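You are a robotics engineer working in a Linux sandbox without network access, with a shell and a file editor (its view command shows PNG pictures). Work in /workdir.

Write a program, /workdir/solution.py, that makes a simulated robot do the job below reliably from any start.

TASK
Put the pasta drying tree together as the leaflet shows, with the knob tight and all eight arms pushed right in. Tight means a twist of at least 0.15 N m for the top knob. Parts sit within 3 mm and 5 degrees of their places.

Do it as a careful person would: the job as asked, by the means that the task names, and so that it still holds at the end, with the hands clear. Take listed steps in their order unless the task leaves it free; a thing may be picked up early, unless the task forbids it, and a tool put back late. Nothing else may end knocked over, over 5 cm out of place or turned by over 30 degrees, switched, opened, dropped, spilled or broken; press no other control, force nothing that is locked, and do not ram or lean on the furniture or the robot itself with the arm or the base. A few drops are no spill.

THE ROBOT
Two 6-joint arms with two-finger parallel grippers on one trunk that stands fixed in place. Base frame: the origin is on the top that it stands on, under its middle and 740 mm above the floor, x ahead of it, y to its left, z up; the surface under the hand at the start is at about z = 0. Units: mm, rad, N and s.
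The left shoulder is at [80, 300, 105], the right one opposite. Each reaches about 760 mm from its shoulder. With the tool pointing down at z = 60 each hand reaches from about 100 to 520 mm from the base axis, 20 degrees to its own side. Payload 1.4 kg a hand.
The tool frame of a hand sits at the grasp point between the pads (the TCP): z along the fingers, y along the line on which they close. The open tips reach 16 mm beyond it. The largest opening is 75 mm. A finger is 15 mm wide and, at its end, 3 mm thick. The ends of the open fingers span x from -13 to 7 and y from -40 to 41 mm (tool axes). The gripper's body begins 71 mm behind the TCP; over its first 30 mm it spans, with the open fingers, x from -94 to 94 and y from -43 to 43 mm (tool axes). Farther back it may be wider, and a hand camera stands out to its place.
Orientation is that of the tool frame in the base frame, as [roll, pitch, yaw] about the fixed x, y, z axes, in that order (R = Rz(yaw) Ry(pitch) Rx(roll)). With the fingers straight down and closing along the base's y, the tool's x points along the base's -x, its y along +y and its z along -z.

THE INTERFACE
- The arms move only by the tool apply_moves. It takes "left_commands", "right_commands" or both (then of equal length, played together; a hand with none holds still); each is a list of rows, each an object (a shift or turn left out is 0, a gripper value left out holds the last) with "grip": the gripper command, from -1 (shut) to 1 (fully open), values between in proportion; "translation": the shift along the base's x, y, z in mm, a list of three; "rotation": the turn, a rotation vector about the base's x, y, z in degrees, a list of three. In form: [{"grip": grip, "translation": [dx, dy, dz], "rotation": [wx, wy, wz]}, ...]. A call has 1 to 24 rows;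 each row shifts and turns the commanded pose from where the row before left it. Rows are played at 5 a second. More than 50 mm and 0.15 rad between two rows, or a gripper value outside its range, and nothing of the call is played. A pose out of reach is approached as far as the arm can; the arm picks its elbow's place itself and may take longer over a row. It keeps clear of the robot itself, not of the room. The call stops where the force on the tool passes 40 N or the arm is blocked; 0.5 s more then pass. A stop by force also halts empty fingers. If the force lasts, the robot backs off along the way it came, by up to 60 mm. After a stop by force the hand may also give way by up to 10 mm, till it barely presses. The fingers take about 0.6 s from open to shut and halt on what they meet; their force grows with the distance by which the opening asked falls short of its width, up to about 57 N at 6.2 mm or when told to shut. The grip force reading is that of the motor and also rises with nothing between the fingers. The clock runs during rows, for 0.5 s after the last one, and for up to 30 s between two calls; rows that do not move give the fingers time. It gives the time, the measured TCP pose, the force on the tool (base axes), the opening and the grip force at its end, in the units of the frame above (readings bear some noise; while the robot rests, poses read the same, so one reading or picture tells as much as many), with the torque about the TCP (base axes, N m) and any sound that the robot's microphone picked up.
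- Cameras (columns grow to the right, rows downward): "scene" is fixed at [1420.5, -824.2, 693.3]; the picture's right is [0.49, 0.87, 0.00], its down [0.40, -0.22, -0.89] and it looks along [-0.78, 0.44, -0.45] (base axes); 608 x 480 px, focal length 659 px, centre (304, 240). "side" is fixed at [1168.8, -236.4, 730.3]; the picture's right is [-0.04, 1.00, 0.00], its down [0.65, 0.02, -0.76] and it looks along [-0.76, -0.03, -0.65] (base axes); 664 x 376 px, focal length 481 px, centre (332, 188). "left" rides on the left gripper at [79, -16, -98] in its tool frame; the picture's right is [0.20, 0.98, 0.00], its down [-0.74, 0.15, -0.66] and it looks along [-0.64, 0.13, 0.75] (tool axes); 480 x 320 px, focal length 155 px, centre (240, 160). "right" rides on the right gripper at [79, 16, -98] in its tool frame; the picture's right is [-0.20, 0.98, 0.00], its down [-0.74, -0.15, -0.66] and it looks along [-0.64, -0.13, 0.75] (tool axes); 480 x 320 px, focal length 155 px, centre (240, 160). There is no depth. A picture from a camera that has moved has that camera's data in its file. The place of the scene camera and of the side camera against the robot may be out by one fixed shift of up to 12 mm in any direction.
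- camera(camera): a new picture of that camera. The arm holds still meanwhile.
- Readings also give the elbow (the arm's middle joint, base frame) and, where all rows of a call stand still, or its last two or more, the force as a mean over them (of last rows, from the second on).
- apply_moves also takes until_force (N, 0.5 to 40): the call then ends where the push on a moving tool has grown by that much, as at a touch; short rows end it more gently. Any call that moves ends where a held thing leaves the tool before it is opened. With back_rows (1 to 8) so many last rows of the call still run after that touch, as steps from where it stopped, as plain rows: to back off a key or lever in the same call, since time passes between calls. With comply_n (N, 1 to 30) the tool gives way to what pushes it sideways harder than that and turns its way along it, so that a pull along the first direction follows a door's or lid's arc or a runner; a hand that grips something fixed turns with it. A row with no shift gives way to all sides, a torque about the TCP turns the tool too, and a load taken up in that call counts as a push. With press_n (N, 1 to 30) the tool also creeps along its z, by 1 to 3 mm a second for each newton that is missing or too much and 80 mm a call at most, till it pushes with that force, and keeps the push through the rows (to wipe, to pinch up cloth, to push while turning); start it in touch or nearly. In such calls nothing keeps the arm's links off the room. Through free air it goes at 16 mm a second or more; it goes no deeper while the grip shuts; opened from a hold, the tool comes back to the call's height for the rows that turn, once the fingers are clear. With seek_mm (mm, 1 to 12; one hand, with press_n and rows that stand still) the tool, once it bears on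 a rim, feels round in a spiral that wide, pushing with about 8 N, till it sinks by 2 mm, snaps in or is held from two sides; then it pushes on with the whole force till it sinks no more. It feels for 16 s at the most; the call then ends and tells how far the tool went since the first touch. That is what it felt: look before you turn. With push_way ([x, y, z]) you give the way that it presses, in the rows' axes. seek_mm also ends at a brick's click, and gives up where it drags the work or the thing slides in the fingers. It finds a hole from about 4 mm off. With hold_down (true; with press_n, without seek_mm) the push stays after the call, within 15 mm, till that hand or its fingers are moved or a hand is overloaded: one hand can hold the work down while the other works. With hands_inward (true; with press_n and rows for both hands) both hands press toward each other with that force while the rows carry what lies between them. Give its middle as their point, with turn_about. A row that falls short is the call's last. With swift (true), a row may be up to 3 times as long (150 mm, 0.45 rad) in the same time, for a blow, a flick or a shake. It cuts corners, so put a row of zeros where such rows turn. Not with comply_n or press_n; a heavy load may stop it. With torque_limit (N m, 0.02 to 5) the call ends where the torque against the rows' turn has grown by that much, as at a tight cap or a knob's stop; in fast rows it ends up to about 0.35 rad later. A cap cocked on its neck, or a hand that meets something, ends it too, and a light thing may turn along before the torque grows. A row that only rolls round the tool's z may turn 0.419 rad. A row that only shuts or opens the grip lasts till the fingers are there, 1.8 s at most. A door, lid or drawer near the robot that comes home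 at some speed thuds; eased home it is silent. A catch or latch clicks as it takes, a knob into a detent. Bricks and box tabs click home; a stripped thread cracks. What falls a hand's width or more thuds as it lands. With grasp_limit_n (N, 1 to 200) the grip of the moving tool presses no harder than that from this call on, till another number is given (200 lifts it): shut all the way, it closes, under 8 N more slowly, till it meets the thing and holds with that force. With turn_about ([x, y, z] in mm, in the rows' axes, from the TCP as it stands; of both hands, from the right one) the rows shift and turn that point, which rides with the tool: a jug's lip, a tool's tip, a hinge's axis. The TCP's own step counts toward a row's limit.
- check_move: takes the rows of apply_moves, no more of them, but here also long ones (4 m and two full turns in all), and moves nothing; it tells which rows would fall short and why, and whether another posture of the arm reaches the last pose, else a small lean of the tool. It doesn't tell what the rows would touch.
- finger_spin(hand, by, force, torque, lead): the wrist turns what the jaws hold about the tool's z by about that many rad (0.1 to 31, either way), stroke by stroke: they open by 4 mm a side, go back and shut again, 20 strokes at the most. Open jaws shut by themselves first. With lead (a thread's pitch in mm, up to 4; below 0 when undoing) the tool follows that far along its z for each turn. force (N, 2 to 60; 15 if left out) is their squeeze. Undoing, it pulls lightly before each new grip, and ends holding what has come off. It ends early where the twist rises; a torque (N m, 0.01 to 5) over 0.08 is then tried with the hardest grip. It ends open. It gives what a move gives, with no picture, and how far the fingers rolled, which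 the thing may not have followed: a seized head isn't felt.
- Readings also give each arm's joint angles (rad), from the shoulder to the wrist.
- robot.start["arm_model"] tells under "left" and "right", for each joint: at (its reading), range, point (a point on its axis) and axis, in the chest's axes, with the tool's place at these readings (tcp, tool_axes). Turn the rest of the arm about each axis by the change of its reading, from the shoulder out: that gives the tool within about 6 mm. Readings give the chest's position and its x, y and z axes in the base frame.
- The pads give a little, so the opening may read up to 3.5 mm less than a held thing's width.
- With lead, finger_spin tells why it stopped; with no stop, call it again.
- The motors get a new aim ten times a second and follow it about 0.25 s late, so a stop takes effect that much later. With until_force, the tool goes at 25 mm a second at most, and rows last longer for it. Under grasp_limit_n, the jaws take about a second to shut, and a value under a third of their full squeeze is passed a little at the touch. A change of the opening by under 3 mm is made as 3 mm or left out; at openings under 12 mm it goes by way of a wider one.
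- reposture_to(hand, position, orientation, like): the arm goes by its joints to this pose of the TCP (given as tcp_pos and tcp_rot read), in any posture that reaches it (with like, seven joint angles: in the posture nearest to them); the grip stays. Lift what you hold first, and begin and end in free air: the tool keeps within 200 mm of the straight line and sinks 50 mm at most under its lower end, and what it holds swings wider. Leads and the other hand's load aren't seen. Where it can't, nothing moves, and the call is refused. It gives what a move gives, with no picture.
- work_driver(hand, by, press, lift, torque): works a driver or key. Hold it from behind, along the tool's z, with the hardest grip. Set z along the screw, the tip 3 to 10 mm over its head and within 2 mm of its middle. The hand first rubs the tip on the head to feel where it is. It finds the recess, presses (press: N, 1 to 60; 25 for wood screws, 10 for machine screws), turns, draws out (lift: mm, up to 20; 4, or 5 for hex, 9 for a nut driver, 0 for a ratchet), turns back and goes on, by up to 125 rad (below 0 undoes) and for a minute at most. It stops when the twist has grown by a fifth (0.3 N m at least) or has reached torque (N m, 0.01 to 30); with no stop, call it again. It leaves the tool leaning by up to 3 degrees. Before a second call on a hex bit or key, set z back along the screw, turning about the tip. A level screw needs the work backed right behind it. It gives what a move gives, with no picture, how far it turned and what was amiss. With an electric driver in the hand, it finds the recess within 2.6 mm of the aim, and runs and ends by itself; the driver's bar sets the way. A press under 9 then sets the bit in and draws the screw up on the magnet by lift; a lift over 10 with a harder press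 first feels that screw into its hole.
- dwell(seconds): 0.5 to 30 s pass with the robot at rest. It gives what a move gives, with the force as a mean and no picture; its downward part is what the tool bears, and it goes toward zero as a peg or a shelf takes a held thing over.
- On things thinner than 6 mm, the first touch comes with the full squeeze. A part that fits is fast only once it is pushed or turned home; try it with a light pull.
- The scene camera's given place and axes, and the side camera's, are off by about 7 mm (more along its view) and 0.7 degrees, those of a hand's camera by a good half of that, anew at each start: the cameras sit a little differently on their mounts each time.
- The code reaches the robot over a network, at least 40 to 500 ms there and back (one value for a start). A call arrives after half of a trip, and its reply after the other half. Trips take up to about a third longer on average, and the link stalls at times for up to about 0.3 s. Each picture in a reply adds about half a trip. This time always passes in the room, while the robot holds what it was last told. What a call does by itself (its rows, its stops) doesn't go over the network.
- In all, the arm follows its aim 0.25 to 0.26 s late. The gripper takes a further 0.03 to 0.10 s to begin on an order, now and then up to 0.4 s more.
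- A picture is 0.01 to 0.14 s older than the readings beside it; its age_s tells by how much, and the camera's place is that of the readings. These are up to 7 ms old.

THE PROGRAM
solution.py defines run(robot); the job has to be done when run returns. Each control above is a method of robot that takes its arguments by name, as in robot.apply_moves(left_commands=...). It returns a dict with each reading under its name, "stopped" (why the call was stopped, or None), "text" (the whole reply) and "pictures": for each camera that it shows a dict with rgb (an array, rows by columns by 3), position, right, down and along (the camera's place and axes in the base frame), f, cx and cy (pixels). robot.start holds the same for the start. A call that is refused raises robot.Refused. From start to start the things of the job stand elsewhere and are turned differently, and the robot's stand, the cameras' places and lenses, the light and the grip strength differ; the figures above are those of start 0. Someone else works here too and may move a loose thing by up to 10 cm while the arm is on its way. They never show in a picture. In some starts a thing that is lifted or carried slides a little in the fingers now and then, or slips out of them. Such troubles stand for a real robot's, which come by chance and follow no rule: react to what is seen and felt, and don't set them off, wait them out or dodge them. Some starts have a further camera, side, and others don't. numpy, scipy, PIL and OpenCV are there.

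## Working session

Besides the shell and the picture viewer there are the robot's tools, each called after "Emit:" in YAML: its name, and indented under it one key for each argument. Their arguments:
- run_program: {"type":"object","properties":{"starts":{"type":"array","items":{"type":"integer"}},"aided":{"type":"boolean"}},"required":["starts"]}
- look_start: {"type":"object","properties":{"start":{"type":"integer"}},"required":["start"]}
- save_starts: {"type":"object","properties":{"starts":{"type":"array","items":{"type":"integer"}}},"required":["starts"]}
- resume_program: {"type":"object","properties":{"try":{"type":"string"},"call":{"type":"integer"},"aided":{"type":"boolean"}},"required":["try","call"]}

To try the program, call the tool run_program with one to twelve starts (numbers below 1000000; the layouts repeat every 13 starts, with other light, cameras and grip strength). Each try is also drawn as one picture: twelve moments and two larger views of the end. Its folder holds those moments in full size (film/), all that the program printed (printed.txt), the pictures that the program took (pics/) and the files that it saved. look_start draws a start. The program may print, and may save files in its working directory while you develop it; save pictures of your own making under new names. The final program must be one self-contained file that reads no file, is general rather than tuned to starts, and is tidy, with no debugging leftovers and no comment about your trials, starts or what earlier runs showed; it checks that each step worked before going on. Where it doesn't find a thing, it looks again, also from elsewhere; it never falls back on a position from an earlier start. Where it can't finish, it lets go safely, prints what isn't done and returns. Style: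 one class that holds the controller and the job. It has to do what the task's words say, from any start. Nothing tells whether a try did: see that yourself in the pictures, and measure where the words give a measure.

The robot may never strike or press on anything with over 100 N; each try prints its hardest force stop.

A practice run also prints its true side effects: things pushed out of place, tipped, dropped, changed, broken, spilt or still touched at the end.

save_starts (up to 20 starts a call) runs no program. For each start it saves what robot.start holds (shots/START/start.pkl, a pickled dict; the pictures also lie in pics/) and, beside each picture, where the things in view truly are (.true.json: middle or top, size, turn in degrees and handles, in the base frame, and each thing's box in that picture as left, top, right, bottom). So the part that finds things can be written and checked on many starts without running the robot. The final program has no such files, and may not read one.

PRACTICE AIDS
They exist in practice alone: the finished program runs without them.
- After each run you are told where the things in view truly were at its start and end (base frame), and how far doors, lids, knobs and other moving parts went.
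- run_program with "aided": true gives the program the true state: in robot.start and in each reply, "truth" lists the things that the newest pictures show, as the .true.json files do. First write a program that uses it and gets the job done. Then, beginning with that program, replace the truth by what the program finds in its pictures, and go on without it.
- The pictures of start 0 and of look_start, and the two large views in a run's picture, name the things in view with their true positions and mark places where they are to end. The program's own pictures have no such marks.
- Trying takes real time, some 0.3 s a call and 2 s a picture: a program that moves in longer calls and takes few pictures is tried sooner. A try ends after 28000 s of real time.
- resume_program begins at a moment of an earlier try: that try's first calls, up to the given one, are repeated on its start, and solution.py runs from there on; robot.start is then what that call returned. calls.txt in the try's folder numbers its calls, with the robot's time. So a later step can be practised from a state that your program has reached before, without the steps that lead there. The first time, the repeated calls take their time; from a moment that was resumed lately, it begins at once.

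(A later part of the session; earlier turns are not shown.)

```bash
cd /workdir; ls; ls src; wc -l src/*.py
```

```text
__pycache__
bak
lg
mk.sh
old
pics
py
runs
shots
solution.py
src
start0
tmp
tools_ba.py
tools_crop.py
tools_dev.py
tools_fit.py
tools_mont.py
tools_sheet.py
tools_truth.py
arms.py
control.py
dev.py
finder.py
job.py
kin.py
knob.py
picture.py
room.py
shapes.py
world.py
x1.py
x2.py
x3.py
x4.py
x5.py
    78 src/arms.py
   216 src/control.py
    89 src/dev.py
    99 src/finder.py
   232 src/job.py
   259 src/kin.py
    13 src/knob.py
   160 src/picture.py
   177 src/room.py
   260 src/shapes.py
   321 src/world.py
    18 src/x1.py
    21 src/x2.py
    36 src/x3.py
    14 src/x4.py
    37 src/x5.py
  2030 total
```

```bash
cd /workdir; cat src/kin.py src/shapes.py
```

```text
"""Puts a pasta drying tree together with two arms.

A Kalman filter holds the places of all parts together with the errors of the arms and cameras, and
is corrected by matching the parts' edges in every picture. Grasps, viewpoints and paths are chosen
by trying many of them against a model of the room. Lengths are in mm, angles in rad, forces in N.
"""
import re
from contextlib import suppress
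from functools import lru_cache, partial

import cv2
import numpy as np
from scipy import ndimage
from scipy.optimize import linear_sum_assignment
from scipy.sparse.csgraph import dijkstra
from scipy.spatial import ConvexHull
from scipy.spatial.transform import Rotation

EX, EY, EZ = np.eye(3)
DEG = np.pi / 180
HANDS = ('left', 'right')
OTHER = {'left': 'right', 'right': 'left'}


# ---------------------------------------------------------------- poses (4 x 4, alone or in stacks)

def norm(v):
    return np.linalg.norm(v, axis=-1)


def unit(v):
    v = np.asarray(v, float)
    return v / (norm(v)[..., None] + 1e-12)


def wrap(a, period=2 * np.pi):
    return (a + period / 2) % period - period / 2


def pose(R=np.eye(3), p=(0, 0, 0)):
    R, p = np.asarray(R), np.asarray(p)
    T = np.zeros(np.broadcast_shapes(R.shape[:-2], p.shape[:-1]) + (4, 4))
    T[..., :3, :3], T[..., :3, 3], T[..., 3, 3] = R, p, 1
    return T


def shift(x=0.0, y=0.0, z=0.0):
    return pose(p=np.stack(np.broadcast_arrays(x, y, z), -1))


def plane_turn(i, j, angle):
    T = np.tile(np.eye(4), np.shape(angle) + (1, 1))
    T[..., i, i] = T[..., j, j] = np.cos(angle)
    T[..., j, i], T[..., i, j] = np.sin(angle), -np.sin(angle)
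    return T


def rx(angle):
    return plane_turn(1, 2, angle)


def ry(angle):
    return plane_turn(2, 0, angle)


def rz(angle):
    return plane_turn(0, 1, angle)


def inv(T):
    R = np.swapaxes(T[..., :3, :3], -1, -2)
    return pose(R, -(R @ T[..., :3, 3:])[..., 0])


def apply(T, points):
    return np.asarray(points, float) @ T[:3, :3].T + T[:3, 3]


def rotvec(T):
    return Rotation.from_matrix(T[..., :3, :3]).as_rotvec()


def twist(x):
    """The pose of a small move: a shift and a rotation vector."""
    return pose(Rotation.from_rotvec(x[..., 3:]).as_matrix(), x[..., :3])


def untwist(T):
    return np.concatenate([T[..., :3, 3], rotvec(T)], -1)


def adjoint(T):
    """Takes a small move from T's own frame to the outer one."""
    A = np.zeros((6, 6))
    A[:3, :3] = A[3:, 3:] = T[:3, :3]
    A[:3, 3:] = np.cross(T[:3, 3], T[:3, :3].T).T
    return A


def sigmas(shifts, degrees):
    return np.r_[np.broadcast_to(shifts, 3), np.broadcast_to(degrees, 3) * DEG]


def scatter(sigma, frame=np.eye(4)):
    """The covariance of an unknown small move that is given in the axes of a frame."""
    A = adjoint(frame)
    return A @ np.diag(sigma ** 2) @ A.T


def moved(T, by):
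    """T shifted along the outer axes."""
    return pose(T[..., :3, :3], T[..., :3, 3] + by)


def yaw_of(T):
    return np.arctan2(T[..., 1, 0] - T[..., 0, 1], T[..., 0, 0] + T[..., 1, 1])


def blend(A, B, share):
    """The poses these shares of the way from A to B."""
    return A @ twist(np.multiply.outer(share, untwist(inv(A) @ B)))


def gap(A, B):
    """Distance and angle between poses."""
    c = (np.sum(A[..., :3, :3] * B[..., :3, :3], (-1, -2)) - 1) / 2
    return norm(A[..., :3, 3] - B[..., :3, 3]), np.arccos(np.clip(c, -1, 1))


def grid(*values):
    """All combinations of the values, as one flat array for each."""
    return [g.ravel() for g in np.meshgrid(*values, indexing='ij')]


def circle(n):
    return np.arange(n) * 2 * np.pi / n


# ---------------------------------------------------------------- the arms

# Joints: azimuth, shoulder, elbow, wrist pitch, wrist yaw, roll.
BASE = {'left': np.array([60.0, 300.0, 0.0]), 'right': np.array([60.0, -300.0, 0.0])}
LINKS = np.array([(0, 0, 0), (20, 0, 105), (0, 0, 264), (-60, 0, 245), (0, 0, 74), (0, 0, 0)], float)
AXES = (2, 1, 1, 1, 0, 2)
TOOL = np.array([44.0, 0.0, 166.3])
Q_LOW = np.array([-2.58, -1.0, 0.30, -1.535, -1.53, -2.059])
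Q_HIGH = np.array([2.58, 2.05, 3.05, 1.535, 1.53, 2.059])
STIFFNESS = 1000 * np.array([80, 80, 80, 10, 10, 10.0])
FRICTION, LOAD_FRICTION = np.array([0.32, 0.53, 0.75, 0.7, 0.65, 0.55]), np.array([0, 7, 6, 33, 33, 0]) / 1e5
SAG = np.array([0, 0, -0.3, 0.15, 0, 0]) * DEG
MASSES = ((1, 1.4, (0, 0, 132)), (2, 1.0, (-30, 0, 122)), (3, 0.45, (0, 0, 37)), (4, 0.4, (0, 0, 0)),
          (5, 0.7, (9, 0, 71)))


def chain(hand, q, links=LINKS):
    """The frames of the six joints, and of the tool."""
    q = np.asarray(q)
    frames = [pose(p=BASE[hand])]
    for i, axis in enumerate(AXES):
        step = (rx, ry, rz)[axis](q[..., i])
        step[..., :3, 3] = links[i]
        frames.append(frames[-1] @ step)
    return frames[1:] + [frames[-1] @ pose(p=TOOL)]


def fk(hand, q):
    return chain(hand, q)[-1]


def ik(hand, T):
    """Joint angles for tool poses. Limits aren't applied; too far a pose gives a straight elbow."""
    R = T[..., :3, :3]
    wrist = T[..., :3, 3] - R @ TOOL - BASE[hand]
    azimuth = np.arctan2(wrist[..., 1], wrist[..., 0])
    L = rz(-azimuth)[..., :3, :3] @ R
    pitch = np.arctan2(L[..., 0, 2], L[..., 2, 2]) % (2 * np.pi)
    r = norm(wrist[..., :2]) - LINKS[1, 0] - LINKS[4, 2] * np.sin(pitch)
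    z = wrist[..., 2] - LINKS[1, 2] - LINKS[4, 2] * np.cos(pitch)
    upper, fore = norm(LINKS[2:4])
    bend = np.arccos(np.clip((r * r + z * z - upper ** 2 - fore ** 2) / (2 * upper * fore), -1, 1))
    shoulder = np.arctan2(r, z) - np.arctan2(fore * np.sin(bend), upper + fore * np.cos(bend))
    elbow = bend - np.arctan2(LINKS[3, 0], LINKS[3, 2])
    return np.stack([azimuth, shoulder, elbow, wrap(pitch - shoulder - elbow),
                     np.arcsin(np.clip(-L[..., 1, 2], -1, 1)), np.arctan2(L[..., 1, 0], L[..., 1, 1])], -1)


def leeway(q):
    """How far the joints are from their nearest limit."""
    return np.minimum(q - Q_LOW, Q_HIGH - q).min(-1)


def screws(frames):
    """The small move, in the base frame, that each joint makes per rad."""
    axes = np.array([F[:3, a] for F, a in zip(frames, AXES)])
    return np.vstack([np.cross([F[:3, 3] for F in frames[:6]], axes).T, axes.T])


def torques(frames, point, force, joints=6):
    """What a force at a point asks of the joints, in N mm."""
    return np.r_[force, np.cross(point, force)] @ screws(frames) * (np.arange(6) < joints)


def weight_torques(frames):
    return sum(torques(frames, apply(frames[i], at), -9.81 * mass * EZ, i + 1) for i, mass, at in MASSES)


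def friction(hand, q):
    """How far each joint stays behind its command."""
    return (FRICTION + LOAD_FRICTION * np.abs(weight_torques(chain(hand, q)))) * DEG


def read_pose(reply, hand):
    return pose(Rotation.from_euler('xyz', reply[hand + '_tcp_rot']).as_matrix(), reply[hand + '_tcp_pos'])


# The arm as balls (x, y, z, radius), for a finger and by the frame that carries them.
FINGER_BALLS = np.array([(x, r, z, r) for z, r, xs in (
    (14.5, 1.6, (-5, 0.5, 5.5)), (6, 2.2, (-13, -4, 5)), (-4, 3, (-21, -8, 4)), (-15, 4.2, (-31, -14, 3)),
    (-27, 6.5, (-38, -19, 1)), (-40, 9, (-49, -25, -2)), (-56, 12, (-60, -32, -5)),
    (-64, 11, (-82,))) for x in xs])
HAND_BALLS = np.array([(x, y, -82, 15) for x in (-80, -44, -14) for y in (-35, -12, 12, 35)]
                      + [(-44, 0, z, 33) for z in (-105, -135, -165)]
                      + [(5, 4, -140, 12), (27, 8, -132, 12), (48, 12, -124, 12), (66, 15, -116, 12),
                         (85, 18, -106, 20)], float)
LINK_BALLS = {1: np.array([(0, 0, z, 48) for z in (20, 80, 140, 200, 264)], float),
              2: np.array([(-60, 0, z, 42) for z in (10, 60, 110, 160, 205, 245)], float),
              3: np.array([(0, 0, 35, 40), (-35, 0, 74, 38), (-72, 0, 74, 38)], float)}


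def carry(T, balls):
    """Where balls are that these poses carry."""
    return balls[:, :3] @ np.swapaxes(T[..., :3, :3], -1, -2) + T[..., None, :3, 3]


def hand_balls(hand, opening):
    finger = FINGER_BALLS + [0, opening / 2, 0, 0]
    return np.vstack([finger, finger * [1, -1, 1, 1], HAND_BALLS * [1, 1 if hand == 'right' else -1, 1, 1]])


def to_segment(points, a, b):
    """Distance from points (stack, n, 3) to segments (stack, 3)."""
    run, offset = (b - a)[..., None, :], points - a[..., None, :]
    share = np.clip(np.sum(offset * run, -1) / np.sum(run * run, -1), 0, 1)
    return norm(offset - share[..., None] * run)


def distances(a, b):
    """Distances between two sets of points."""
    return np.sqrt(np.maximum(np.sum(a * a, -1)[..., None] + np.sum(b * b, -1) - 2 * a @ b.T, 0))


def box_corners(boxes):
    return (boxes[:, None, 0] + boxes[:, None, 1] * np.transpose(grid(*[(-1, 1)] * 3))).reshape(-1, 3)


def to_boxes(points, boxes):
    """Signed distance from points to the nearest of some boxes in their own axes."""
    out = np.abs(points[..., None, :] - boxes[:, 0]) - boxes[:, 1]
    return (norm(np.maximum(out, 0)) + np.minimum(out.max(-1), 0)).min(-1)


# ---------------------------------------------------------------- models of the parts

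class Shape:
    """A thing's model in its own frame: edges to match, solids that hide, boxes and balls that collide."""

    STEP = 2.0

    def __init__(self, colour, weight=0.0, symmetries=np.eye(4)[None]):
        self.colour, self.weight, self.symmetries = colour, weight, symmetries
        self.solids, self.cones, self.edges, self.boxes, self.balls = [], [], [], [], []
        self.rests, self.grasps, self.creases = [], [], True

    def solid(self, lo, hi, cuts=()):
        """A box, cut by further planes (normal, offset)."""
        planes = [(*n, d) for n, d in zip(np.vstack([np.eye(3), -np.eye(3)]), [*hi, *(-np.array(lo, float))])]
        self.solids.append(np.array(planes + [(*unit(n), d / norm(n)) for n, d in cuts]))

    def block(self, lo, hi):
        """A box that collides, filled with balls for when it is carried."""
        lo, hi = np.array(lo, float), np.array(hi, float)
        self.boxes.append([(lo + hi) / 2, (hi - lo) / 2])
        r = min(hi - lo) / 2
        counts = np.ceil((hi - lo - 2 * r) / (1.5 * r)).astype(int) + 1
        self.balls += [(*p, r) for p in zip(*grid(*[np.linspace(a + r, b - r, n) for a, b, n in zip(lo, hi, counts)]))]

    def edge(self, a, b, n1, n2):
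        a, b = np.array(a, float), np.array(b, float)
        n = max(1, int(norm(b - a) / self.STEP + 0.37))
        self.edges += [[a + s * (b - a), (b - a) / n, unit(n1), unit(n2)] for s in (np.arange(n) + 0.5) / n]

    def square(self, T, half, hole=False):
        """The rim of a square face, or of a square hole, that looks along T's z axis."""
        for side in T @ rz(circle(4)):
            self.edge(*apply(side, [(half, -half, 0), (half, half, 0)]), T[:3, 2], side[:3, 0] * (-1 if hole else 1))

    def bar(self, half, z0, z1, ends=(True, True)):
        """A square bar along z."""
        self.solid((-half, -half, z0), (half, half, z1))
        self.block((-half, -half, z0), (half, half, z1))
        for T in rz(circle(4)):
            self.edge(*apply(T, [(half, half, z0), (half, half, z1)]), T[:3, 0], T[:3, 1])
        for end, T in zip(ends, (shift(z=z0) @ rx(np.pi), shift(z=z1))):
            if end:
                self.square(T, half)

    def rim(self, T, radius, n1, n2):
        """A circle about T's z axis; the normals beside it are given as (outward, along z)."""
        n = int(2 * np.pi * radius / self.STEP) // 4 * 4 + 4
        for R in (T @ rz(circle(n)))[:, :3, :3]:
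            self.edges.append([T[:3, 3] + radius * R[:, 0], R[:, 1] * 2 * np.pi * radius / n,
                               R @ unit([n1[0], 0, n1[1]]), R @ unit([n2[0], 0, n2[1]])])

    def turned(self, profile):
        """A turned body, given by (radius, z) from bottom to top."""
        steps = list(zip(profile, profile[1:]))
        normals = [(0, -1)] + [(b[1] - a[1], a[0] - b[0]) for a, b in steps] + [(0, 1)]
        for (r, z), n1, n2 in zip(profile, normals, normals[1:]):
            self.rim(shift(z=z), r, n1, n2)
        for (r0, z0), (r1, z1) in steps:
            self.cones.append((r0, z0, r1, z1))
            slope, r = (r0 - r1) / (z1 - z0), max(r0, r1)
            self.solid((-r, -r, z0), (r, r, z1),
                       [((np.cos(a), np.sin(a), slope), 0.97 * r0 + slope * z0) for a in circle(10)])
        r = max(r for r, _ in profile)
        self.block((-r, -r, profile[0][1]), (r, r, profile[-1][1]))

    def pinch(self, width, places, frame=np.eye(4), depths=(5, 0, -4, -8)):
        """Grasps that close along the frame's y axis, coming from all round it. A place is (point, cost)."""
        for point, extra in places:
            for angle, depth in zip(*grid(circle(72), depths)):
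                T = pose(p=point) @ frame @ ry(angle) @ shift(z=depth)
                self.grasps.append((T, width, extra + max(0, -depth) ** 2 / 40))

    def leaves_room(self, grasp):
        balls = hand_balls('right', grasp[1] + 8)
        return np.min(to_boxes(apply(grasp[0], balls[:, :3]), self.boxes) - balls[:, 3]) > 3

    def finish(self):
        self.edges = np.reshape(self.edges, (-1, 4, 3))
        self.boxes, self.balls = np.reshape(self.boxes, (-1, 2, 3)), np.reshape(self.balls, (-1, 4))
        size = max(len(s) for s in self.solids)
        self.planes = np.array([np.vstack([s] + [s[:1]] * (size - len(s))) for s in self.solids])
        points = np.vstack([self.edges[:, 0], self.balls[:, :3]])
        self.middle = (points.min(0) + points.max(0)) / 2
        ends = [self.edges[:, 0] + k * self.edges[:, 1] for k in (0.5, -0.5)]
        ends = np.vstack(ends) if len(self.edges) else box_corners(self.boxes)
        self.corners = ends[ConvexHull(ends.round(1)).vertices]
        self.radius = norm(points - self.middle).max() + (10 if self.creases else 70)
        self.grasps = [np.array(column) for column in zip(*filter(self.leaves_room, self.grasps))]
        self.rests = [moved(T, -apply(T, self.middle) * [1, 1, 0] - apply(T, points)[:, 2].min() * EZ)
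                      for T in self.rests]
        return self

    def contours(self, eye):
        """Edge points that face the eye: place, step along the edge, and the outward way (zero at a crease)."""
        P, D, N1, N2 = self.edges.transpose(1, 0, 2)
        view = unit(eye - P)
        f1, f2 = np.sum(N1 * view, 1), np.sum(N2 * view, 1)
        front, back = np.maximum(f1, f2), np.minimum(f1, f2)
        sharp = (np.sum(N1 * N2, 1) < 0.6) & self.creases
        keep = (front > 0) & ((back < 0) | (sharp & (back > 0.12)))
        found = [(P[keep], D[keep], ((N1 + N2) * (back < 0)[:, None])[keep])]
        for r0, z0, r1, z1 in self.cones:
            c = (r0 + (r1 - r0) / (z1 - z0) * (eye[2] - z0)) / max(norm(eye[:2]), 1e-6)
            if abs(c) < 1:
                n = max(1, int((z1 - z0) / self.STEP + 0.37))
                share = ((np.arange(n) + 0.5) / n)[:, None]
                for a in np.arctan2(eye[1], eye[0]) + np.arccos(c) * np.array([1, -1]):
                    out = np.array([np.cos(a), np.sin(a), 0])
                    start, run = r0 * out + z0 * EZ, (r1 - r0) * out + (z1 - z0) * EZ
                    found.append((start + share * run, np.tile(run / n, (n, 1)), np.tile(out, (n, 1))))
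        return [np.vstack(part) for part in zip(*found)]

    def hides(self, eye, points, grow=-0.3):
        """Which of the points lie behind or inside this shape, seen from the eye."""
        hidden = np.zeros(len(points), bool)
        near = to_segment(self.middle[None], eye[None], points)[:, 0] < self.radius + max(grow, 0)
        if near.any():
            normals = self.planes[..., :3]
            rate = np.tensordot(points[near] - eye, normals, (1, 2))
            t = (self.planes[..., 3] + grow - normals @ eye) / np.where(np.abs(rate) < 1e-9, 1e-9, rate)
            enter = np.where(rate < 0, t, 0).max(2).clip(0)
            leave = np.where(rate >= 0, t, 1).min(2).clip(None, 1)
            hidden[near] = (enter < leave).any(1)
        return hidden


class Group:
    """Shapes in fixed poses that lie on the table together and are matched as one."""

    colour, rests = 'wood', [np.eye(4)]

    def __init__(self, members):
        self.members = members
        corners = np.vstack([apply(T, shape.corners) for shape, T in members])
        self.corners = corners[ConvexHull(corners.round()).vertices]
        self.middle = (corners.min(0) + corners.max(0)) / 2

    def contours(self, eye):
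        found = []
        for shape, T in self.members:
            P, D, out = shape.contours(apply(inv(T), eye))
            found.append((apply(T, P), D @ T[:3, :3].T, out @ T[:3, :3].T))
        return [np.vstack(part) for part in zip(*found)]

    def hides(self, eye, points):
        return np.any([shape.hides(apply(inv(T), eye), apply(inv(T), points)) for shape, T in self.members], 0)


SIDES = [np.eye(4), rx(np.pi / 2), rx(np.pi), rx(-np.pi / 2)]


def foot_shape(upper):
    s = Shape('pale', 1.3, rz(circle(2)))
    notch, flat, toe, hole = 20.5, 44, 16, 10.4
    z0, z1 = (15, 30) if upper else (0, 15)
    half = [(notch, 15), (notch, 0), (120, 0), (120, toe), (flat, 30)] if upper else \
        [(120, 0), (120, toe), (flat, 30), (notch, 30), (notch, 15)]
    side = np.array(half + [(-x, z) for x, z in half[::-1]], float)
    runs = np.roll(side, -1, 0) - side
    normals = np.stack([runs[:, 1], 0 * runs[:, 0], -runs[:, 0]], 1)
    for i, (x, z) in enumerate(side):
        s.edge((x, -20, z), (x, 20, z), normals[i - 1], normals[i])
        for y in (-20, 20):
            s.edge((x, y, z), (x + runs[i, 0], y, z + runs[i, 1]), normals[i], (0, y, 0))
    s.square(shift(z=z1), hole, hole=True)
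    s.square(shift(z=z0) @ rx(np.pi), hole, hole=True)
    slope = (30 - toe) / (120 - flat)
    for k in (1, -1):
        s.solid((-120, -20, 0), (120, 20, 30), [((-k, 0, 0), -notch), ((k * slope, 0, 1), 30 + slope * flat)])
        s.solid((-flat, -20, z0), (flat, 20, z1), [((-k, 0, 0), -hole)])
        s.solid((-flat, -20, z0), (flat, 20, z1), [((0, -k, 0), -hole)])
    s.block((-75, -20, 0), (75, 20, 30))
    s.block((-120, -20, 0), (120, 20, 24))
    s.pinch(40, [((x, 0, 16), abs(x) / 30) for x in (-62, -48, -36, 36, 48, 62)])
    s.rests = SIDES
    return s.finish()


def post_shape():
    s = Shape('pale', 1.0, rz(circle(4)))
    s.bar(10, 0, 28, (True, False))
    s.bar(14, 28, 208)
    s.bar(6.9, 208, 290, (False, True))
    s.turned([(3, 290), (3, 300)])
    s.pinch(28, [((0, 0, z), abs(z - 130) / 40) for z in (80, 105, 130, 155, 180)])
    s.rests = SIDES[1:2]
    return s.finish()


def hub_shape(colour, turn):
    """A hub in the frame of its faces; its square hole is turned against them."""
    s = Shape(colour, 0.5, np.vstack([rz(circle(4)), shift(z=26) @ rx(np.pi) @ rz(circle(4))]))
    s.bar(29, 0, 26)
    s.solids.clear()
    for T in rz(circle(4)):
        s.solid((-29, -29, 0), (29, 29, 26), [(-(rz(turn) @ T)[:3, 0], -7.3)])
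        s.rim(T @ shift(28.3, 0, 13) @ ry(np.pi / 2), 6.5, (0, 1), (-1, 0))
    s.square(shift(z=26) @ rz(turn), 7.3, hole=True)
    s.square(rx(np.pi) @ rz(turn), 7.3, hole=True)
    s.pinch(58, [((x, 0, 13), abs(x) / 20) for x in (-14, 0, 14)])
    s.pinch(26, [((-14, 0, 13), 1.0)], rx(np.pi / 2))
    s.rests = SIDES[:2]
    return s.finish()


def collar_shape():
    s = Shape('pale', 0.15, np.vstack([rz(circle(24)), shift(z=30) @ rx(np.pi) @ rz(circle(24))]))
    s.turned([(17.9, 0), (17.9, 30)])
    s.rim(shift(z=30), 10.2, (0, 1), (-1, 0))
    s.rim(shift(z=0), 10.2, (0, -1), (-1, 0))
    s.pinch(36, [((0, 0, 15), 0.0)])
    s.rests = SIDES[:2]
    return s.finish()


def knob_shape():
    s = Shape('dark', 0.2, rz(circle(24)))
    s.turned([(13.7, 0), (13.7, 11.5), (16.8, 17), (16.8, 27), (9, 35)])
    s.pinch(34, [((0, 0, 22), 0.0)])
    s.rests = [np.eye(4), rx(np.pi), rx(np.pi / 2 - 0.18)]
    return s.finish()


def dowel_shape():
    s = Shape('pale', 0.12, np.vstack([rz(circle(24)), rx(np.pi) @ rz(circle(24))]))
    s.turned([(5, -85), (6, -83), (6, 83), (5, 85)])
    s.pinch(12, [((0, 0, z), abs(z) / 25) for z in (-25, 0, 25)], depths=(0, -4, -8, -12))
    s.rests = SIDES[1:2]
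    return s.finish()


def rack_shape():
    """The rest that four dowels lie on, side by side along x."""
    s = Shape('pale')
    for lo, hi in (((-64, -56, 0), (64, -44, 17)), ((-64, 44, 0), (64, 56, 17)), ((-12, -44, 0), (12, 44, 5))):
        s.solid(lo, hi)
        s.block(lo, hi)
    return s.finish()


@lru_cache(maxsize=8)
def fingers_shape(opening):
    """Both fingers in the tool's frame. Only their silhouettes are matched."""
    s = Shape('robot')
    s.creases = False
    sections = ((-5.8, 8.1, 1.5, 14), (-27.3, 9.1, 6, -15.3), (-45.8, 10.4, 16.7, -44), (-62, 11, 24, -66))
    for side in (1, -1):
        ends = np.array([[(x0, 0, z), (x1, 0, z), (x1, y, z), (x0, y, z)] for x0, x1, y, z in sections])
        ends = (ends + [0, opening / 2, 0]) * [1, side, 1]
        for a, b in zip(ends[:2], ends[1:]):
            faces = side * np.cross(np.roll(b, -1, 0) - b, a - b)
            for i in range(4):
                s.edge(a[i], b[i], faces[i - 1], faces[i])
        for a, b in ((ends[0] + 2 * EZ, ends[1]), (ends[1], ends[3])):
            s.solids.append(ConvexHull(np.vstack([a, b])).equations * [1, 1, 1, -1])
    s.solid((-85, -55, -100), (12, 55, -52))
    return s.finish()
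```

```bash
cd /workdir; cat src/picture.py src/finder.py
```

```text
# ---------------------------------------------------------------- pictures

def ramp(value, zero, one):
    return np.clip((value - zero) / (one - zero), 0, 1)


class Picture:
    """A camera picture with its pinhole model; the pose has x right, y down and z along the view."""

    WAYS = 8

    def __init__(self, shot):
        self.image = cv2.GaussianBlur(np.asarray(shot['rgb'], np.float32), (0, 0), 0.6)
        self.f = shot['f']
        self.centre = np.array([shot['cx'] - 0.5, shot['cy'] - 0.5])
        self.size = np.array(self.image.shape[1::-1])
        u, _, vt = np.linalg.svd(np.stack([shot['right'], shot['down'], shot['along']], 1))
        self.pose = pose(u @ vt, shot['position'])
        red, green, blue = np.log(self.image + 4).transpose(2, 0, 1)
        self.tones = np.stack([red - green, blue - green, green], -1)
        across, down = (cv2.Sobel(self.image, cv2.CV_32F, i, 1 - i) / 8 for i in (1, 0))
        xx, xy, yy = (np.sum(a * b, 2) for a, b in ((across, across), (across, down), (down, down)))
        steps = [np.sqrt(np.abs(np.cos(a) ** 2 * xx + np.sin(2 * a) * xy + np.sin(a) ** 2 * yy), dtype=np.float32)
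                 for a in circle(self.WAYS) / 2]
        self.edges = np.array([cv2.GaussianBlur(ramp(step - steps[i - self.WAYS // 2], 1.0, 9.0), (0, 0), 1.0)
                               for i, step in enumerate(steps)])
        self.colours = {}

    def classify(self, table):
        """Tells wood, table and robot apart, given the table's tones in this camera."""
        red, blue, light = (self.tones - np.float32(table)).transpose(2, 0, 1)
        glare = ramp(self.image[..., 0], 238, 248) * ramp(blue, 0.09, 0.03)
        wood = np.maximum(glare, ramp(red - 0.7 * blue, 0.2, 0.34) * ramp(red, 0.1, 0.2))
        self.colours = {'wood': wood, 'pale': wood * ramp(light, -1.7, -1.2),
                        'dark': np.maximum(wood * ramp(light, 0.2, -0.1), ramp(light, -0.9, -1.3)),
                        'robot': ramp(light, 0.0, -0.4) * ramp(red, 0.42, 0.32),
                        'table': ramp(np.hypot(red, 0.8 * blue), 0.11, 0.07) * ramp(light, -1.3, -1.0)}

    def project(self, points):
        return self.centre + self.f * points[..., :2] / np.maximum(points[..., 2:], 1e-3)

    def inside(self, pixels, border=2):
        return np.all((pixels >= border) & (pixels <= self.size - 1 - border), -1)

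    def sample(self, image, pixels):
        pixels = np.ascontiguousarray(pixels, np.float32)
        return cv2.remap(image, pixels, None, cv2.INTER_LINEAR, borderMode=cv2.BORDER_REPLICATE)

    def on_plane(self, camera, height=0.0):
        """Where each pixel's ray meets a level plane; far away if it doesn't."""
        flat = (np.stack(np.meshgrid(*map(np.arange, self.size)), -1) - self.centre) / self.f
        rays = flat @ camera[:3, :2].T + camera[:3, 2]
        return camera[:2, 3] + rays[..., :2] * (camera[2, 3] - height) / np.maximum(-rays[..., 2:], 1e-3)


class Outline:
    """The edges that a shape shows in a picture, and their fit to that picture."""

    def __init__(self, picture, shape, X, hidden):
        """X is the shape's pose in the camera's frame; hidden tells which points there other things cover."""
        self.picture, self.shape = picture, shape
        eye = inv(X)[:3, 3]
        P, D, out = shape.contours(eye)
        seen = apply(X, P)
        pixels = picture.project(seen)
        length = norm(picture.project(apply(X, P + D)) - pixels)
        keep = np.flatnonzero((seen[:, 2] > 20) & picture.inside(pixels, 4) & (length > 0.05))
        spacing = max(1.5, length[keep].sum() / 260)
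        keep = keep[np.diff(np.cumsum(length[keep]) // spacing, prepend=-1) > 0]
        keep = keep[~shape.hides(eye, P[keep])]
        keep = keep[~hidden(seen[keep])]
        self.points, self.steps, self.outward = P[keep], D[keep], out[keep]
        self.lengths = np.maximum(length[keep], spacing)
        self.outer = self.outward.any(1)
        self.length = self.lengths.sum()

    def at(self, X):
        """Pixels, outward normals, and how the pixels follow a small move of the shape."""
        picture, seen = self.picture, apply(X, self.points)
        pixels = picture.project(seen)
        lens = np.concatenate([np.tile(picture.f * np.eye(2), (len(seen), 1, 1)),
                               (picture.centre - pixels)[..., None]], 2) @ X[:3, :3] / seen[:, 2, None, None]
        normals = unit(np.einsum('nij,nj->ni', lens, self.steps))[:, ::-1] * [1, -1]
        normals[np.einsum('ni,nij,nj->n', normals, lens, self.outward) < 0] *= -1
        return pixels, normals, np.concatenate([lens, np.cross(self.points[:, None], lens)], 2)

    def spread(self, X, cov):
        """The ways in which the pose is unsure (columns, one sigma each), and the pixels that each amounts to."""
        _, normals, flow = self.at(X)
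        rows = np.einsum('ni,nij->nj', normals, flow)
        root = np.linalg.cholesky(cov + 1e-12 * np.eye(6))
        sizes, ways = np.linalg.eigh(root.T @ rows.T @ rows @ root / len(rows))
        return root @ ways, np.sqrt(sizes.clip(0))

    def guesses(self, X, cov, rng):
        """The few poses within the uncertainty at which the outline lies best on edges."""
        ways, sizes = self.spread(X, cov)
        if sizes[-1] < 0.7:
            return [X]
        picture, some = self.picture, slice(None, None, 1 + len(self.points) // 70)
        pixels, normals, flow = (a[some] for a in self.at(X))
        draws = 1.3 * rng.standard_normal((int(min(9000, 3 * np.prod(1 + 3 * sizes))), 6)) * (sizes > 0.35)
        draws[0] = 0
        shifted = pixels + (draws @ (flow @ ways).reshape(-1, 6).T).reshape(len(draws), -1, 2)
        u, v = np.clip(np.rint(shifted).astype(np.int32), 0, picture.size - 1).transpose(2, 0, 1)
        way = np.rint(np.arctan2(normals[:, 1], normals[:, 0]) / np.pi * picture.WAYS).astype(int) % picture.WAYS
        colour = picture.sample(picture.colours[self.shape.colour], shifted - 1.5 * normals * self.outer[some, None])
        score = np.mean((0.25 + picture.edges[way, v, u]) * colour, 1) - 0.004 * np.sum(draws ** 2, 1)
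        found = []
        for _ in range(3):
            best = draws[score.argmax()]
            found.append(X @ twist(ways @ best))
            score[norm((draws - best) * sizes) < 2.5] = -1
            if score.max() < 0:
                break
        return found

    def offsets(self, pixels, normals, reach):
        """How far along its normal each point finds an edge, and how clear that edge is."""
        picture, along = self.picture, np.arange(-reach - 1, reach + 1.1, 0.5)
        profile = picture.sample(picture.image, pixels[:, None] + along[:, None] * normals[:, None])
        step = norm(profile[:, 2:] - profile[:, :-2])
        peaks = (step[:, 1:-1] >= step[:, :-2]) & (step[:, 1:-1] > step[:, 2:])
        score = np.minimum(step[:, 1:-1], 30) * peaks * np.exp(-0.5 * (along[2:-2] / reach) ** 2)
        i, j = np.arange(len(score)), score.argmax(1)
        a, b, c = step[i, j], step[i, j + 1], step[i, j + 2]
        offset = along[j + 2] + np.clip(0.25 * (a - c) / np.minimum(a - 2 * b + c, -1e-6), -0.5, 0.5)
        inner = pixels + (offset - 1.5 * self.outer)[:, None] * normals
        colour = picture.sample(picture.colours[self.shape.colour], inner[None])[0]
        return offset, ramp(score[i, j], 4, 14) * ramp(colour, 0.1, 0.5)

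    def refine(self, X, prior, cov, reaches):
        """Draws the pose onto the edges. Gives it, the share of edges found, and what they tell of prior's error."""
        stiffness = np.linalg.inv(cov + 1e-12 * np.eye(6))
        for reach in reaches:
            pixels, normals, flow = self.at(X)
            offset, clear = self.offsets(pixels, normals, reach)
            rows, so_far, x = np.einsum('ni,nij->nj', normals, flow), untwist(inv(prior) @ X), np.zeros(6)
            for _ in range(3):
                weight = clear * np.minimum(self.lengths, 3) / (1 + ((offset - rows @ x) * 2.5 / reach) ** 2) ** 2
                information, pull = rows.T @ (rows * weight[:, None]), rows.T @ (weight * offset)
                x = np.linalg.solve(information + stiffness, pull - stiffness @ so_far)
            X = X @ twist(x)
        worth = self.lengths * np.where(self.outer, 1, 0.35)
        share = np.sum(worth * ramp(clear, 0, 0.5) * ramp(np.abs(offset - rows @ x), 1.2, 0.6)) / worth.sum()
        return X, share, information, information @ so_far + pull


def match(picture, shape, X, cov, hidden, rng, outline=None):
    """Fits a shape whose pose in the camera's frame is about X. Gives what refine gives and the edges' length."""
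    outline = outline or Outline(picture, shape, X, hidden)
    if outline.length < 20:
        return None
    fits = [outline.refine(guess, X, cov, (3, 2)) for guess in outline.guesses(X, cov, rng)]
    best = max(fits, key=lambda fit: fit[1])[0]
    if gap(best, X)[0] > 0.7 or gap(best, X)[1] > DEG:
        outline = Outline(picture, shape, best, hidden)
    return (*outline.refine(best, X, cov, (2, 1.5, 1.5)), outline.length) if outline.length >= 20 else None


# ---------------------------------------------------------------- finding things that lie on the table

def hull(pixels):
    return cv2.convexHull(np.float32(pixels))


def centroid(polygon):
    moments = cv2.moments(polygon)
    return np.array([moments['m10'], moments['m01']]) / max(moments['m00'], 1e-6)


def overlap(a, b):
    """The share of their union that two convex polygons have in common."""
    common = cv2.intersectConvexConvex(a, b)[0]
    return common / (cv2.contourArea(a) + cv2.contourArea(b) - common)


class Finder:
    """Tells what the patches of wood in one picture are, and how they lie."""

    ANYWHERE = sigmas((40, 40, 0.3), (0.2, 0.2, 5))

    def __init__(self, picture, camera, doubt, hidden):
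        """doubt is the covariance of the camera's pose; hidden tells which points in its frame are covered."""
        self.picture, self.camera, self.doubt, self.hidden = picture, camera, doubt, hidden

    def ground(self, pixels, height):
        rays = (pixels - self.picture.centre) / self.picture.f @ self.camera[:3, :2].T + self.camera[:3, 2]
        return self.camera[:3, 3] + rays * (self.camera[2, 3] - height) / np.maximum(-rays[..., 2:], 1e-3)

    def silhouette(self, shape, X):
        return hull(self.picture.project(apply(X, shape.corners)))

    def patches(self, known):
        """The outlines and colours of the patches of wood on the table, less the known (shape, pose) pairs."""
        picture = self.picture
        taken = np.zeros(picture.size[::-1], np.uint8)
        for shape, T in known:
            X = inv(self.camera) @ T
            if apply(X, shape.corners)[:, 2].min() > 5:
                cv2.fillConvexPoly(taken, np.int32(self.silhouette(shape, X).round()), 1)
        taken = cv2.dilate(taken, np.ones((5, 5))) > 0
        wood = cv2.morphologyEx(np.uint8(picture.colours['wood'] > 0.5), cv2.MORPH_CLOSE, np.ones((2, 2)))
        count, labels, boxes, centres = cv2.connectedComponentsWithStats(np.uint8((wood > 0) & ~taken))
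        for label in range(1, count):
            far = norm(self.ground(centres[label], 15) - self.camera[:3, 3])
            if boxes[label, 4] < max(45, (18 * picture.f / far) ** 2) or far > 5 * picture.f:
                continue
            patch = np.uint8(labels == label)
            ring = (cv2.dilate(patch, np.ones((11, 11))) > cv2.dilate(patch, np.ones((5, 5)))) & ~taken
            table = ring & (picture.colours['table'] > 0.5)
            if table.sum() > 0.4 * ring.sum():
                light = picture.tones[..., 2]
                yield hull(np.argwhere(patch)[:, ::-1]), np.percentile(light[patch > 0], 80) - np.median(light[table])

    def guesses(self, outline, shape, rest):
        """The two poses in which a shape that rests this way would cover a patch best: (overlap, pose)."""
        centre, back, middle = centroid(outline), inv(self.camera), apply(rest, shape.middle)
        corners = cv2.boxPoints(cv2.minAreaRect(np.float32(self.ground(outline[:, 0], 15)[:, :2])))
        yaws = rz(np.arctan2(*(corners[1] - corners[0])[::-1]) + circle(24))
        fits = []
        for T in moved(yaws @ moved(rest, -middle), self.ground(centre, middle[2])):
            drawn = self.silhouette(shape, back @ T)
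            if 0.4 < cv2.contourArea(drawn) / (cv2.contourArea(outline) + 1) < 2.2:
                aside = centre - centroid(drawn)
                fits.append((overlap(np.float32(drawn + aside), outline),
                             moved(T, self.ground(centre + aside, middle[2]) - self.ground(centre, middle[2]))))
        return sorted(fits, key=lambda fit: -fit[0])[:2]

    def leeway(self, shape, T):
        """How far a guessed pose may be off, as a covariance in the shape's frame."""
        middle = apply(T, shape.middle)
        sight = middle - self.camera[:3, 3]
        level, view = inv(T) @ pose(p=middle), adjoint(inv(T))
        cov = view @ self.doubt @ view.T + scatter(self.ANYWHERE, level)
        across = np.linalg.svd(sight[None])[2][1:] @ adjoint(inv(level))[:3]
        noise = (1.5 + 1.5 * norm(sight) / self.picture.f) ** 2 * np.eye(2)
        return cov - cov @ across.T @ np.linalg.solve(across @ cov @ across.T + noise, across @ cov)

    def identify(self, outline, tone, kinds, rng):
        """Which of the named shapes a patch is: (name, guessed pose, fit); None unless one is clearly the best."""
        guesses = [(cover, name, i, T) for name, shape in kinds.items()
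                   if (tone < -0.2 if shape.colour == 'dark' else tone > -0.35)
                   for i, rest in enumerate(shape.rests) for cover, T in self.guesses(outline, shape, rest)]
        enough = max([0.55] + [guess[0] - 0.17 for guess in guesses])
        scores, verdicts = {None: 0.67}, {}
        for cover, name, i, T in guesses:
            shape = kinds[name]
            fit = cover > enough and match(self.picture, shape, inv(self.camera) @ T, self.leeway(shape, T),
                                           self.hidden, rng)
            if fit:
                score = fit[1] - 0.5 * (1 - overlap(self.silhouette(shape, fit[0]), outline)) + 0.04 * (i == 0)
                if score > scores.get((name, i), 0):
                    scores[name, i], verdicts[name, i] = score, (name, T, fit)
        best, *others = sorted(scores, key=scores.get, reverse=True)
        self.scores = scores #D
        return verdicts[best] if best and scores[best] - scores[others[0]] > 0.05 else None
```

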